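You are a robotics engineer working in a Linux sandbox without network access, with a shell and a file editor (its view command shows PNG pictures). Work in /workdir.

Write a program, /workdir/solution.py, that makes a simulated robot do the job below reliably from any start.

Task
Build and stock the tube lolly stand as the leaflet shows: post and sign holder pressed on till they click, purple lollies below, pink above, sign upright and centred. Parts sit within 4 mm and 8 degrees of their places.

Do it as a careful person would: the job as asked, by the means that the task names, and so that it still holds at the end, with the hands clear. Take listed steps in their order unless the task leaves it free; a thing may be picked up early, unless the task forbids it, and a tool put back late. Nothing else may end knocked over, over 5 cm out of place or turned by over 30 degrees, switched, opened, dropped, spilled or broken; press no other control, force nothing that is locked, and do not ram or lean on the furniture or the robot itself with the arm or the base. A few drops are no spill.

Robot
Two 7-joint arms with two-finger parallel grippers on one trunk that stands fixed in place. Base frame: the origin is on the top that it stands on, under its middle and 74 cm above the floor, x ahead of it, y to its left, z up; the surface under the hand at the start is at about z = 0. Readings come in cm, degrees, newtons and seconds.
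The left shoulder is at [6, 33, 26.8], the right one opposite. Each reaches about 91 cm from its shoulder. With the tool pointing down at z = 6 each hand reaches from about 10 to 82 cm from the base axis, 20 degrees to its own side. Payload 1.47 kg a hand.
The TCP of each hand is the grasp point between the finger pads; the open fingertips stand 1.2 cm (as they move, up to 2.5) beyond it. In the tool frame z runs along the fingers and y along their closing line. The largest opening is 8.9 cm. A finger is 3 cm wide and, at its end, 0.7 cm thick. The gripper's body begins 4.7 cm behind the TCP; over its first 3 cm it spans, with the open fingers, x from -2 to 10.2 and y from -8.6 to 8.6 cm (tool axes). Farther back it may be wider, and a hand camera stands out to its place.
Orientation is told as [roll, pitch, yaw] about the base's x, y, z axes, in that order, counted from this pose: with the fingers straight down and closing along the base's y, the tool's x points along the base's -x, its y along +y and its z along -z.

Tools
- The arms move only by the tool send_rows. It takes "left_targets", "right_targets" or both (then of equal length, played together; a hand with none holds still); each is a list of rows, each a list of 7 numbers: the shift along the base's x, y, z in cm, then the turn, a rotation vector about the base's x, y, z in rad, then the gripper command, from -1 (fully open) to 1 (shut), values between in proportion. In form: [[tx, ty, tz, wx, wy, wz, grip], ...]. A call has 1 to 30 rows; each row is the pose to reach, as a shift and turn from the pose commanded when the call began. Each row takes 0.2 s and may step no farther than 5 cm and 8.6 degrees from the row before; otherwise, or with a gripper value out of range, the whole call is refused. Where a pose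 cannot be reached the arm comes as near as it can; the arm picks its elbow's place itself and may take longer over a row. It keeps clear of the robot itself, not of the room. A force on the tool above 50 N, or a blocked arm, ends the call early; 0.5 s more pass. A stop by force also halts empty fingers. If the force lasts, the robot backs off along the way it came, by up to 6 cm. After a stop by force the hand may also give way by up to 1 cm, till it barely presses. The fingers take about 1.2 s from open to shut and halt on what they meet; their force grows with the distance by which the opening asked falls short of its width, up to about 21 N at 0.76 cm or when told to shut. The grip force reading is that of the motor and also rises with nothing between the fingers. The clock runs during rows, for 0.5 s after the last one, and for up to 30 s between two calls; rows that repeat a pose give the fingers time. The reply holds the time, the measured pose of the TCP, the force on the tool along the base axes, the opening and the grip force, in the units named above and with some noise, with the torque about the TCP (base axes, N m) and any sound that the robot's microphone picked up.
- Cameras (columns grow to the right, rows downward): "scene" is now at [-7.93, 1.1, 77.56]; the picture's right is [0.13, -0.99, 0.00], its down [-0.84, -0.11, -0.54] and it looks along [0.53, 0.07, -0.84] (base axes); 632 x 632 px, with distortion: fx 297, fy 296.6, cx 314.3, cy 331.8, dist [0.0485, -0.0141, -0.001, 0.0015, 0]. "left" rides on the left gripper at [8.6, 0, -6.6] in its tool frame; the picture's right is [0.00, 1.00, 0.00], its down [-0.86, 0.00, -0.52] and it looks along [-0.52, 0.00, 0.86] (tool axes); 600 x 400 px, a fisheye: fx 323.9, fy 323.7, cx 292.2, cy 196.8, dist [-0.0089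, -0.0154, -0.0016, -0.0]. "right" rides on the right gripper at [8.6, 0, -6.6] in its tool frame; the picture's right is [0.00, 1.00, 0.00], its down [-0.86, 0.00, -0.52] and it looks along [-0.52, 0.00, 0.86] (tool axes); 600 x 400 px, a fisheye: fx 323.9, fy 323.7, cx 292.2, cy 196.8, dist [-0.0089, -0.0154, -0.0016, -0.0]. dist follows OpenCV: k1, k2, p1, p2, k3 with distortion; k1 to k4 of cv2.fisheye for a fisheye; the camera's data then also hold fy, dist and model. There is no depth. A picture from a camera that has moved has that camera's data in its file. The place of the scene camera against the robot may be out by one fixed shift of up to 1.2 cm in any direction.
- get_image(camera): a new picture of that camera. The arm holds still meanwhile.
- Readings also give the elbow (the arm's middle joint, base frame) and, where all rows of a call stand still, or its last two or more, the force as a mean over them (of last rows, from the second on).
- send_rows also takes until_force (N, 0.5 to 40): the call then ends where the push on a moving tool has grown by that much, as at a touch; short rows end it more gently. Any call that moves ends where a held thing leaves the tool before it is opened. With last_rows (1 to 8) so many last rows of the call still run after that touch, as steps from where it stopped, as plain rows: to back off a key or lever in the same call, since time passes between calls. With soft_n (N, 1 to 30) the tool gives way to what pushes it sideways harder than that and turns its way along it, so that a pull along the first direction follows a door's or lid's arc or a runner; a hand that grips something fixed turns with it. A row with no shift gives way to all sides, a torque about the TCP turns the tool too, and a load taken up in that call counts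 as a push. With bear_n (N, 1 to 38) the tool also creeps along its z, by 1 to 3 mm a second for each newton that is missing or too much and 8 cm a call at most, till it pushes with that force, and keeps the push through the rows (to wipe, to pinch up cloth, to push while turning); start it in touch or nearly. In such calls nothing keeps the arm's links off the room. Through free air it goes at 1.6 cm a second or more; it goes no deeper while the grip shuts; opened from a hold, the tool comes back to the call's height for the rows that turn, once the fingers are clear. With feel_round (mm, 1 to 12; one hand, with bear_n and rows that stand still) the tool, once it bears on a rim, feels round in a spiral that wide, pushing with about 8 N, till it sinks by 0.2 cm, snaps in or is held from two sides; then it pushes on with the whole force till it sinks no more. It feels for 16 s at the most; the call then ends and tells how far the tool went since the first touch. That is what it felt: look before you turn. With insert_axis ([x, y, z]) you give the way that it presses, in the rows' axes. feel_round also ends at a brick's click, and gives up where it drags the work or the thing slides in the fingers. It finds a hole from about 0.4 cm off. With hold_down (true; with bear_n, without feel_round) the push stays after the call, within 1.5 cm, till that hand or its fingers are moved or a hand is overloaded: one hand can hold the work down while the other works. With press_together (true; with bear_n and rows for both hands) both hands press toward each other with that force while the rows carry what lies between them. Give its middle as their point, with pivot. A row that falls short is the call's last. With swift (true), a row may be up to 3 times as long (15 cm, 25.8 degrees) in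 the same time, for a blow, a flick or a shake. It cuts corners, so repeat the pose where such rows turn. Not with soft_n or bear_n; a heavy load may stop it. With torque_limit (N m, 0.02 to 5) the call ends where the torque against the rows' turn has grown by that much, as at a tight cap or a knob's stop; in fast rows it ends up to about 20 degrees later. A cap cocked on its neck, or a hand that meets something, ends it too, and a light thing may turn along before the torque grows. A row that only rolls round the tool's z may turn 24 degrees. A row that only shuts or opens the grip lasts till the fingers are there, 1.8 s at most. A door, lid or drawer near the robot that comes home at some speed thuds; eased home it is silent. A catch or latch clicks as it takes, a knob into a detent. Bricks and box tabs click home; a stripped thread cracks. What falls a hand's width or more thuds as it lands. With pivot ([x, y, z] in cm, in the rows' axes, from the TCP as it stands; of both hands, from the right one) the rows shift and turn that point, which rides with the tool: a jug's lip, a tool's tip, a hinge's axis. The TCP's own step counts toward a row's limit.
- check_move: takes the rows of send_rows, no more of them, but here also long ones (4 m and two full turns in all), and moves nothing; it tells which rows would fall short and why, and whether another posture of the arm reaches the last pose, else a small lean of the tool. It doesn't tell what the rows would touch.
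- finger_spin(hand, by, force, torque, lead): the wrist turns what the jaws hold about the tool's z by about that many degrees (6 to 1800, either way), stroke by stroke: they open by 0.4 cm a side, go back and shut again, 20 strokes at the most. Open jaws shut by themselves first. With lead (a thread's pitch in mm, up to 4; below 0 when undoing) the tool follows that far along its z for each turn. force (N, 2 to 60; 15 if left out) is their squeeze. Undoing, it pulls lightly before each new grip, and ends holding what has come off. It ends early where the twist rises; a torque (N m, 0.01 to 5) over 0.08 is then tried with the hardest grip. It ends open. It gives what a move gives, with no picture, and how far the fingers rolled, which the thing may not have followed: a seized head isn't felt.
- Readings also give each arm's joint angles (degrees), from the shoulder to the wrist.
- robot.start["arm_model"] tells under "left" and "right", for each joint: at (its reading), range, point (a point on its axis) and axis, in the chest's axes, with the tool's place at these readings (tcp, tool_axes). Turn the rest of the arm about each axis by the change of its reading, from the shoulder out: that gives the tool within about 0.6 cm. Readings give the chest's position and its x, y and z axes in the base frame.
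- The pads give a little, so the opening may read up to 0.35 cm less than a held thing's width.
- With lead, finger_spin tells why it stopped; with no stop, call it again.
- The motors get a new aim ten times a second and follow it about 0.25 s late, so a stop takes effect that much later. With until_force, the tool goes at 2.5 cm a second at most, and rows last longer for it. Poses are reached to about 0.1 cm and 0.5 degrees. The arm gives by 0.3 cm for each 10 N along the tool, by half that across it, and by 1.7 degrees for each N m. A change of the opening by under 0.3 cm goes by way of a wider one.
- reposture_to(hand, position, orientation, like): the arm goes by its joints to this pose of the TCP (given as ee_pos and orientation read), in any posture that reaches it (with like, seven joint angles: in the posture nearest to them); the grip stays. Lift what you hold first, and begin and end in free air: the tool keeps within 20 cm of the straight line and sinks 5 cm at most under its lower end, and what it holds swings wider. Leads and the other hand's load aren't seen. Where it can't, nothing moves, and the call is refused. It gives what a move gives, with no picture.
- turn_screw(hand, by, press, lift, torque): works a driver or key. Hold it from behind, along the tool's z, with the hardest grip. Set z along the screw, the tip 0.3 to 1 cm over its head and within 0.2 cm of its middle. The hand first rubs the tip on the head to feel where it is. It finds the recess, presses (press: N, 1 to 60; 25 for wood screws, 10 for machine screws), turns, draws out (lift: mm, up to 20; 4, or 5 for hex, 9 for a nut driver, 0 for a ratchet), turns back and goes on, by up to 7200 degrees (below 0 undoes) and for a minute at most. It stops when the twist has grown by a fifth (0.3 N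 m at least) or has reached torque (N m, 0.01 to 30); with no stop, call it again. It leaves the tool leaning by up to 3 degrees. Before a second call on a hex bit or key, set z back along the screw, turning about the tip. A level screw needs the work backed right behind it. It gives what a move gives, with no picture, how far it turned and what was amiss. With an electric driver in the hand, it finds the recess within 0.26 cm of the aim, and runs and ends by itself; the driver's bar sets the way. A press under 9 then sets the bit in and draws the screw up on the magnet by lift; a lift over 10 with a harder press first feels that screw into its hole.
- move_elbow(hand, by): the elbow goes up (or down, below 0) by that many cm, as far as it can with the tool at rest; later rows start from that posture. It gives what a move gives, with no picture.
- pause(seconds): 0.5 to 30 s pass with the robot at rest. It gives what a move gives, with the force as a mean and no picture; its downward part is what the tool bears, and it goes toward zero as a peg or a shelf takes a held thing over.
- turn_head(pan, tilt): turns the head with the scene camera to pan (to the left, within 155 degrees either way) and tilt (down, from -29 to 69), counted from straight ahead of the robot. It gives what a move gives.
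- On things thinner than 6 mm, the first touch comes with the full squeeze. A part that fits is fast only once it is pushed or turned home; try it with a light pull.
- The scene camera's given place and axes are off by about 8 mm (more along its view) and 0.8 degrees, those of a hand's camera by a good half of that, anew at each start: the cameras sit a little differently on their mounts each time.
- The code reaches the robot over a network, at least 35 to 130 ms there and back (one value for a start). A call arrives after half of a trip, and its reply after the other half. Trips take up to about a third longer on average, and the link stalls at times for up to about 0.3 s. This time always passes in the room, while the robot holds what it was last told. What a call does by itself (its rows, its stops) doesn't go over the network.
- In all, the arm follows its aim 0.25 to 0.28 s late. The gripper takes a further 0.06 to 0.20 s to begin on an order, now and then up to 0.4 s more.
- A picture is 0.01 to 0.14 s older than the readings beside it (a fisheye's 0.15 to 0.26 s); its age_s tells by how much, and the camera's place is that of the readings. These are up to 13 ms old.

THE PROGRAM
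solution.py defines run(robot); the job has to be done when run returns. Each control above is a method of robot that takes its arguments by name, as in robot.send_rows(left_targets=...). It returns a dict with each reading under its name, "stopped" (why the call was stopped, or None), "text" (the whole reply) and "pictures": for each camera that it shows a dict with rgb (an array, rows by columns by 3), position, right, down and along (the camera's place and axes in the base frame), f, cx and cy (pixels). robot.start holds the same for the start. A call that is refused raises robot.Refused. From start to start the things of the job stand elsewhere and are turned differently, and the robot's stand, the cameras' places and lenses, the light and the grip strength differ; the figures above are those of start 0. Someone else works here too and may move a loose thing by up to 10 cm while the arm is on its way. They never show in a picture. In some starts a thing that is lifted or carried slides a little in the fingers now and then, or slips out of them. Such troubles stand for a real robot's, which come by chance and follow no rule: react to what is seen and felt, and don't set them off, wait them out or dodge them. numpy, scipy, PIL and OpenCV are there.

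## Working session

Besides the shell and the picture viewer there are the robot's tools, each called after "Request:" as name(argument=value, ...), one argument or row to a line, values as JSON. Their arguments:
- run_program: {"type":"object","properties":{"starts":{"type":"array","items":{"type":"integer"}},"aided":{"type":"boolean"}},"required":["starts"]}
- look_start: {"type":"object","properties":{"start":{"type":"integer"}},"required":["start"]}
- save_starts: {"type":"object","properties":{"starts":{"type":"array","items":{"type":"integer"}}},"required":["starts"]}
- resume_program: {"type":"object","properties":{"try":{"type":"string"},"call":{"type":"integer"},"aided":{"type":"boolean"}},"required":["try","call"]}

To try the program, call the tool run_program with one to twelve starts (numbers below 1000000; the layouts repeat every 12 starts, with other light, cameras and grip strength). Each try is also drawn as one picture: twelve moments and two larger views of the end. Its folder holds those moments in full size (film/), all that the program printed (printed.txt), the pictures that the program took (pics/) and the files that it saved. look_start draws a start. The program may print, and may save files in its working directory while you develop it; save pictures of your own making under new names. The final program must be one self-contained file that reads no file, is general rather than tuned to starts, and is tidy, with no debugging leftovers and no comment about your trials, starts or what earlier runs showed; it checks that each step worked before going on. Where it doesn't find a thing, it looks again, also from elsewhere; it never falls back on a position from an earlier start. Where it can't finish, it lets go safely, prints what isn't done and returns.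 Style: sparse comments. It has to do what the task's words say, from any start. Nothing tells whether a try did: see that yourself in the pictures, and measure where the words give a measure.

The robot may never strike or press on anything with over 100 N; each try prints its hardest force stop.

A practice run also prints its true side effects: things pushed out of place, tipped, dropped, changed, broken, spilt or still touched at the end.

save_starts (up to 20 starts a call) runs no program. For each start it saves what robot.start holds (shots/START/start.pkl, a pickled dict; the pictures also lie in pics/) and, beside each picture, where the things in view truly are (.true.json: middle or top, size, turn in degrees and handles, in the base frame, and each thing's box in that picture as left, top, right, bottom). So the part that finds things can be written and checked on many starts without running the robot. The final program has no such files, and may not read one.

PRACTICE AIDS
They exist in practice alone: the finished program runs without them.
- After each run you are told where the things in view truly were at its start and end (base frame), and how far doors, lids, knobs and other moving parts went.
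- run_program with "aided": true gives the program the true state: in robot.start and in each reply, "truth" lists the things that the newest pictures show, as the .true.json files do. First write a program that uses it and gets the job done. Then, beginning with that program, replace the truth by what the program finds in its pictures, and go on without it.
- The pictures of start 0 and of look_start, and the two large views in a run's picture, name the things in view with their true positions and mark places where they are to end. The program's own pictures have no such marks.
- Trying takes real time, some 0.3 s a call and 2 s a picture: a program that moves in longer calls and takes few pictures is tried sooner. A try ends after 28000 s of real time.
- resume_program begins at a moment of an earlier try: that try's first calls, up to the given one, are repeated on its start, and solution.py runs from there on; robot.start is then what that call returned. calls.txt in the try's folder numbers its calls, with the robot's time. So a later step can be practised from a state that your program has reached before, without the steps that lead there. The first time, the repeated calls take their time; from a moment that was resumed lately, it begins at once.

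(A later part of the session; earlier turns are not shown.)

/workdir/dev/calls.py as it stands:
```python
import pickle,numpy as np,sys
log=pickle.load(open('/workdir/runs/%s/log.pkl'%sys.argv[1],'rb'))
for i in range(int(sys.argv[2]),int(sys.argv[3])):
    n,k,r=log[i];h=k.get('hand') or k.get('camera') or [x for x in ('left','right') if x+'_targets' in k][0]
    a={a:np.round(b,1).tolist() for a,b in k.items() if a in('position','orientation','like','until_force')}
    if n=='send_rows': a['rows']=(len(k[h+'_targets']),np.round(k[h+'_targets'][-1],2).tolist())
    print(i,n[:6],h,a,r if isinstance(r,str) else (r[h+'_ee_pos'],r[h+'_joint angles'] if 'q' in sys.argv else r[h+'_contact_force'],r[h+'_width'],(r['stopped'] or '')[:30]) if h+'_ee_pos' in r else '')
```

```bash
cd /workdir; grep -v "stops so far" runs/024_start47/dev.txt | awk '$1>=300 && $1<=350' | cut -c1-260; python3 dev/calls.py 024_start47 318 346 q | cut -c1-330
```

```text
 302    placed True seat err[-0.08  0.01  0.    0.    0.  ] sup [0.78 0.74] n175
 302 PICK pink right [ 41.28 -31.51   0.4 ] lean 0 cost 3.0 pitch 0
 310    hover err[-0.12  0.02 -0.    0.    0.  ] sup [0.79] n 60
 313    picked True w 2.13
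 319    base foot err[-0.01  0.05  0.   -0.19  0.  ] sup [0.39 0.35] n436 moved 0.00 0.0
 319    base tier err[-0.01  0.05 -0.   -1.19  0.  ] sup [0.28 0.37] n632 moved 0.00 0.0
 319    hold err[-0.01  0.03  0.05  0.    0.15] sup [0.81 0.81] n140 tip moved [ 0.11  0.01 -0.02] swing -0.2
 321    push True off [ 0.08  0.05 -0.02] F [-0.5 -1.1  5. ]
 325    placed True seat err[-0.05  0.04  0.    0.    0.  ] sup [0.81 0.78] n178
 325 PICK pink left [ 14.51 -19.49   0.  ] lean 0 cost 4.2 pitch 0
 343   ! pick the right hand was stopped on its way: stopped in row 3 (left hand): the arm was blocked (arm near the other arm); the commanded pose is now the measured one
318 get_im right {} 
319 get_im left {} 
320 send_r right {'until_force': 4, 'rows': (3, [0.09, -0.15, -1.45, -0.0, 0.0, 0.01, 1.0])} ([32.1, 10.13, 22.58], [55.7, 6.8, 3.2, 109.1, -0.3, 64.3, -99.9], 2.13, '')
321 send_r right {'rows': (13, [0.0, 0.0, 0.0, 0.0, 0.0, 0.0, 1.0])} ([32.15, 10.19, 20.74], [55.6, 7.8, 3.4, 110.9, -0.5, 61.3, -99.7], 2.13, '')
322 send_r right {'rows': (2, [0.0, 0.0, 0.0, 0.0, 0.0, 0.0, 0.32])} ([32.16, 10.18, 20.74], [55.5, 7.9, 3.4, 110.9, -0.5, 61.4, -99.8], 2.98, '')
323 send_r right {'rows': (5, [0.01, 0.01, 6.0, 0.0, 0.0, 0.0, 0.32])} ([32.11, 10.14, 26.4], [55.0, 5.5, 4.0, 104.4, -0.4, 70.2, -99.9], 2.98, '')
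324 get_im right {} 
325 get_im left {} 
326 send_r right {'rows': (2, [0.0, 0.0, 4.0, 0.0, 0.0, 0.0, 0.32])} ([32.08, 10.09, 30.28], [54.7, 4.9, 4.3, 98.8, -0.3, 76.5, -99.9], 2.98, '')
327 repost right {'position': [41.0, -33.0, 40.0], 'orientation': [0.0, 0.0, 180.0], 'like': [0.0, -22.9, 0.0, 111.1, -0.0, 91.9, -0.0]} ([40.99, -33.07, 40.02], [1.1, -23.0, -0.9, 111.2, -0.2, 91.8, 0.3], 2.98, '')
328 send_r right {'rows': (2, [0.0, 0.0, 0.0, 0.0, 0.0, 0.0, -1.0])} ([41.03, -33.02, 40.01], [1.1, -23.0, -0.9, 111.1, -0.3, 91.8, 0.2], 8.88, '')
329 send_r right {'rows': (5, [5.38, 0.03, 11.06, -0.0, 0.05, -0.0, -1.0])} ([46.35, -32.9, 51.17], [1.1, -0.1, -0.8, 68.0, -0.2, 115.0, 0.1], 8.88, '')
330 repost right {'position': [43.4, -33.0, 41.0], 'orientation': [-0.0, -20.0, 180.0], 'like': [160.0, 0.0, -160.0, 85.0, 0.0, 115.0, 0.0]} ([43.39, -32.97, 41.06], [0.9, 0.1, -1.0, 84.8, 0.2, 115.2, -0.2], 8.88, '')
331 send_r left {'rows': (2, [0.0, 0.0, 0.0, 0.0, 0.0, 0.0, 0.16])} ([35.24, 22.41, 28.28], [1.7, -30.9, 0.2, 138.4, 24.7, 79.5, 70.8], 3.77, '')
332 repost left {'position': [14.5, -19.5, 38.8], 'orientation': [0.0, 0.0, -180.0], 'like': [80.8, 13.1, 0.0, 74.3, 0.0, 92.6, 80.8]} ([14.48, -19.55, 38.81], [80.7, 13.4, 0.3, 73.7, -0.2, 93.1, 80.8], 3.77, '')
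333 send_r left {'rows': (10, [0.03, 0.06, -24.01, -0.01, 0.0, 0.0, 0.16])} ([14.58, -19.65, 32.83], [80.0, 11.2, 0.8, 86.6, -0.2, 82.4, 80.8], 3.77, '')
334 send_r left {'rows': (8, [-0.07, 0.16, -18.03, -0.0, 0.0, 0.0, 0.16])} ([14.57, -19.65, 32.83], [80.1, 11.2, 0.8, 86.6, -0.2, 82.4, 80.8], 3.77, '')
335 send_r left {'rows': (8, [-0.06, 0.16, -18.03, -0.0, 0.0, 0.0, 0.16])} ([14.57, -19.65, 32.83], [80.1, 11.2, 0.8, 86.6, -0.2, 82.4, 80.8], 3.77, '')
336 send_r left {'rows': (8, [-0.06, 0.16, -18.03, -0.0, 0.0, 0.0, 0.16])} ([14.57, -19.65, 32.83], [80.1, 11.2, 0.8, 86.6, -0.2, 82.4, 80.8], 3.77, '')
337 send_r right {'rows': (3, [-2.4, -0.02, -1.07, -0.0, -0.35, -0.0, -1.0])} ([41.03, -33.06, 39.94], [0.9, -22.8, -0.7, 111.0, -0.5, 91.9, 0.3], 8.88, '')
338 repost left {'position': [14.5, -19.5, 34.8], 'orientation': [0.0, 0.0, -180.0], 'like': [80.8, 11.2, 0.0, 83.5, 0.0, 85.4, 80.8]} ([14.56, -19.5, 34.75], [79.9, 11.3, 1.0, 83.3, -0.2, 85.6, 80.8], 3.77, '')
339 send_r left {'rows': (8, [-0.05, 0.01, -19.95, -0.0, 0.0, 0.0, 0.16])} ([14.51, -19.39, 21.56], [78.7, 12.2, 2.2, 103.9, -0.6, 64.0, 81.1], 3.77, '')
340 send_r left {'rows': (3, [-0.0, -0.1, -6.76, -0.0, 0.0, -0.0, 0.16])} ([14.48, -19.4, 21.48], [78.8, 12.2, 2.2, 104.0, -0.6, 63.9, 81.1], 3.77, '')
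341 send_r left {'rows': (3, [0.03, -0.09, -6.68, 0.0, 0.0, 0.0, 0.16])} ([14.48, -19.41, 21.49], [78.8, 12.2, 2.2, 103.9, -0.6, 63.9, 81.1], 3.77, '')
342 send_r left {'rows': (3, [0.03, -0.08, -6.69, 0.0, 0.0, 0.0, 0.16])} ([14.48, -19.41, 21.49], [78.8, 12.2, 2.2, 103.9, -0.6, 63.9, 81.1], 3.77, '')
343 send_r right {'rows': (5, [5.38, 0.09, 11.15, 0.0, 0.05, -0.0, -1.0])} ([42.69, -33.15, 43.34], [0.9, -17.5, -0.9, 100.6, -0.3, 97.3, 0.0], 8.88, 'stopped in row 3 (left hand): ')
344 send_r left {'rows': (5, [0.0, 0.0, 12.0, 0.0, 0.0, 0.0, 0.16])} ([14.72, -19.32, 33.43], [77.6, 10.5, 3.3, 86.6, -0.6, 82.9, 80.9], 3.77, '')
345 repost left {'position': [39.7, 4.4, 38.0], 'orientation': [-0.4, 0.3, 180.0], 'like': [38.8, -6.2, 1.6, 98.8, -0.3, 87.4, 40.5]} ([39.68, 4.36, 37.97], [37.2, -6.3, 3.2, 98.9, -0.2, 87.3, 40.3], 3.77, '')
```

```bash
cd /workdir; grep -v "stops so far" runs/024_start36/dev.txt | grep -n -A14 "PICK holder" | cut -c1-260; cat src/a_geom.py | head -90
```

```text
46: 215 PICK holder left [ 3.47 17.22  0.  ] lean 0 cost 3.3 pitch 15
47- 222    hover err[-0.04  0.02  0.   -0.27  0.  ] sup [0.65] n 129
48- 225    picked True w 1.41
49- 231    base foot err[-0.04  0.11  0.   -0.03  0.  ] sup [0.44 0.47] n352 moved 0.00 0.0
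50- 231    base tier err[-0.04  0.01 -0.   -0.03  0.  ] sup [0.63 0.59] n886 moved 0.00 0.0
51- 231    hold err[-0.09 -0.1   0.01 -0.23 -0.25] sup [0.56 0.54] n222 tip moved [-0.01 -0.07 -0.04] swing -0.3
52- 235   [send_rows ['the left tool went since the first touch: [0.28, -0.07, -0.41]', 'heard: snap', '(left hand): it sank and bears again, or is held from two sides']]
53- 236    push True off [ 0.2  -0.01  0.29] F [-1.8  1.7  3.6]
54- 238    placed True seat err[-0.04 -0.09 -3.54 -0.03 -1.  ] sup [0.44 0.52] n226
55- 238 PICK pink right [ 37.7 -36.1   0. ] lean 0 cost 1.7 pitch 0
56- 246    hover err[-0.04  0.05  0.    0.    0.  ] sup [0.87] n 91
57- 249    picked True w 2.1
58- 255    base foot err[-0.04  0.01  0.   -0.03  0.  ] sup [0.47 0.35] n455 moved 0.00 0.0
59- 255    base tier err[-0.04  0.01 -0.   -0.03  0.  ] sup [0.45 0.39] n703 moved 0.00 0.0
60- 255    hold err[-0.01 -0.    0.1   0.   -0.52] sup [0.81 0.79] n138 tip moved [-0.01  0.02 -0.08] swing -0.3
"""Builds and stocks the tube lolly stand in the leaflet's order. Lengths in cm, base frame."""
import functools
import itertools
import re
import time

import cv2
import numpy as np
from scipy.spatial.distance import cdist
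from scipy.spatial.transform import Rotation

HANDS = ("left", "right")
UP = np.array([0.0, 0.0, 1.0])
TOOL_DOWN = np.diag([-1.0, 1.0, -1.0])


# ---------------------------------------------------------------- geometry

def unit(v):
    return v / np.maximum(np.linalg.norm(v, axis=-1, keepdims=True), 1e-9)


def turn(axis, degrees):
    c, s = np.cos(np.radians(degrees)), np.sin(np.radians(degrees))
    i, j = {"x": (1, 2), "y": (2, 0), "z": (0, 1)}[axis]
    m = np.eye(3)
    m[i, i], m[i, j], m[j, i], m[j, j] = c, -s, s, c
    return m


def frame(position=(0, 0, 0), rotation=None):
    m = np.eye(4)
    m[:3, 3] = position
    if rotation is not None:
        m[:3, :3] = rotation
    return m


def upright(x, y, z, yaw=0.0):
    return frame((x, y, z), turn("z", yaw))


def twist(v):
    """Frame from a shift and a rotation vector in degrees."""
    return frame(v[:3], cv2.Rodrigues(np.radians(np.asarray(v[3:], float)))[0])


def inverse(m):
    return np.linalg.inv(m)


def apply(m, points):
    return np.asarray(points, float) @ m[:3, :3].T + m[:3, 3]


def shifted(m, by):
    return frame(m[:3, 3] + np.asarray(by, float), m[:3, :3])


def backed(m, by):
    return m @ frame((0, 0, -by))


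def rotvec(rotation):
    return Rotation.from_matrix(rotation).as_rotvec()


def yaw_of(m):
    return np.degrees(np.arctan2(m[1, 0], m[0, 0]))


def lean_of(m):
    return np.degrees(np.arccos(np.clip(m[2, 2], -1, 1)))


def wrap(angle, period=360.0):
    return (angle + period / 2) % period - period / 2


def gap(a, b):
    """Distance and angle between two frames."""
    return (np.linalg.norm(a[:3, 3] - b[:3, 3]),
            np.degrees(np.linalg.norm(rotvec(a[:3, :3] @ b[:3, :3].T))))


def between(a, b, t):
    w = rotvec(b[:3, :3] @ a[:3, :3].T)
    return frame(a[:3, 3] + t * (b[:3, 3] - a[:3, 3]), cv2.Rodrigues(w * t)[0] @ a[:3, :3])
```

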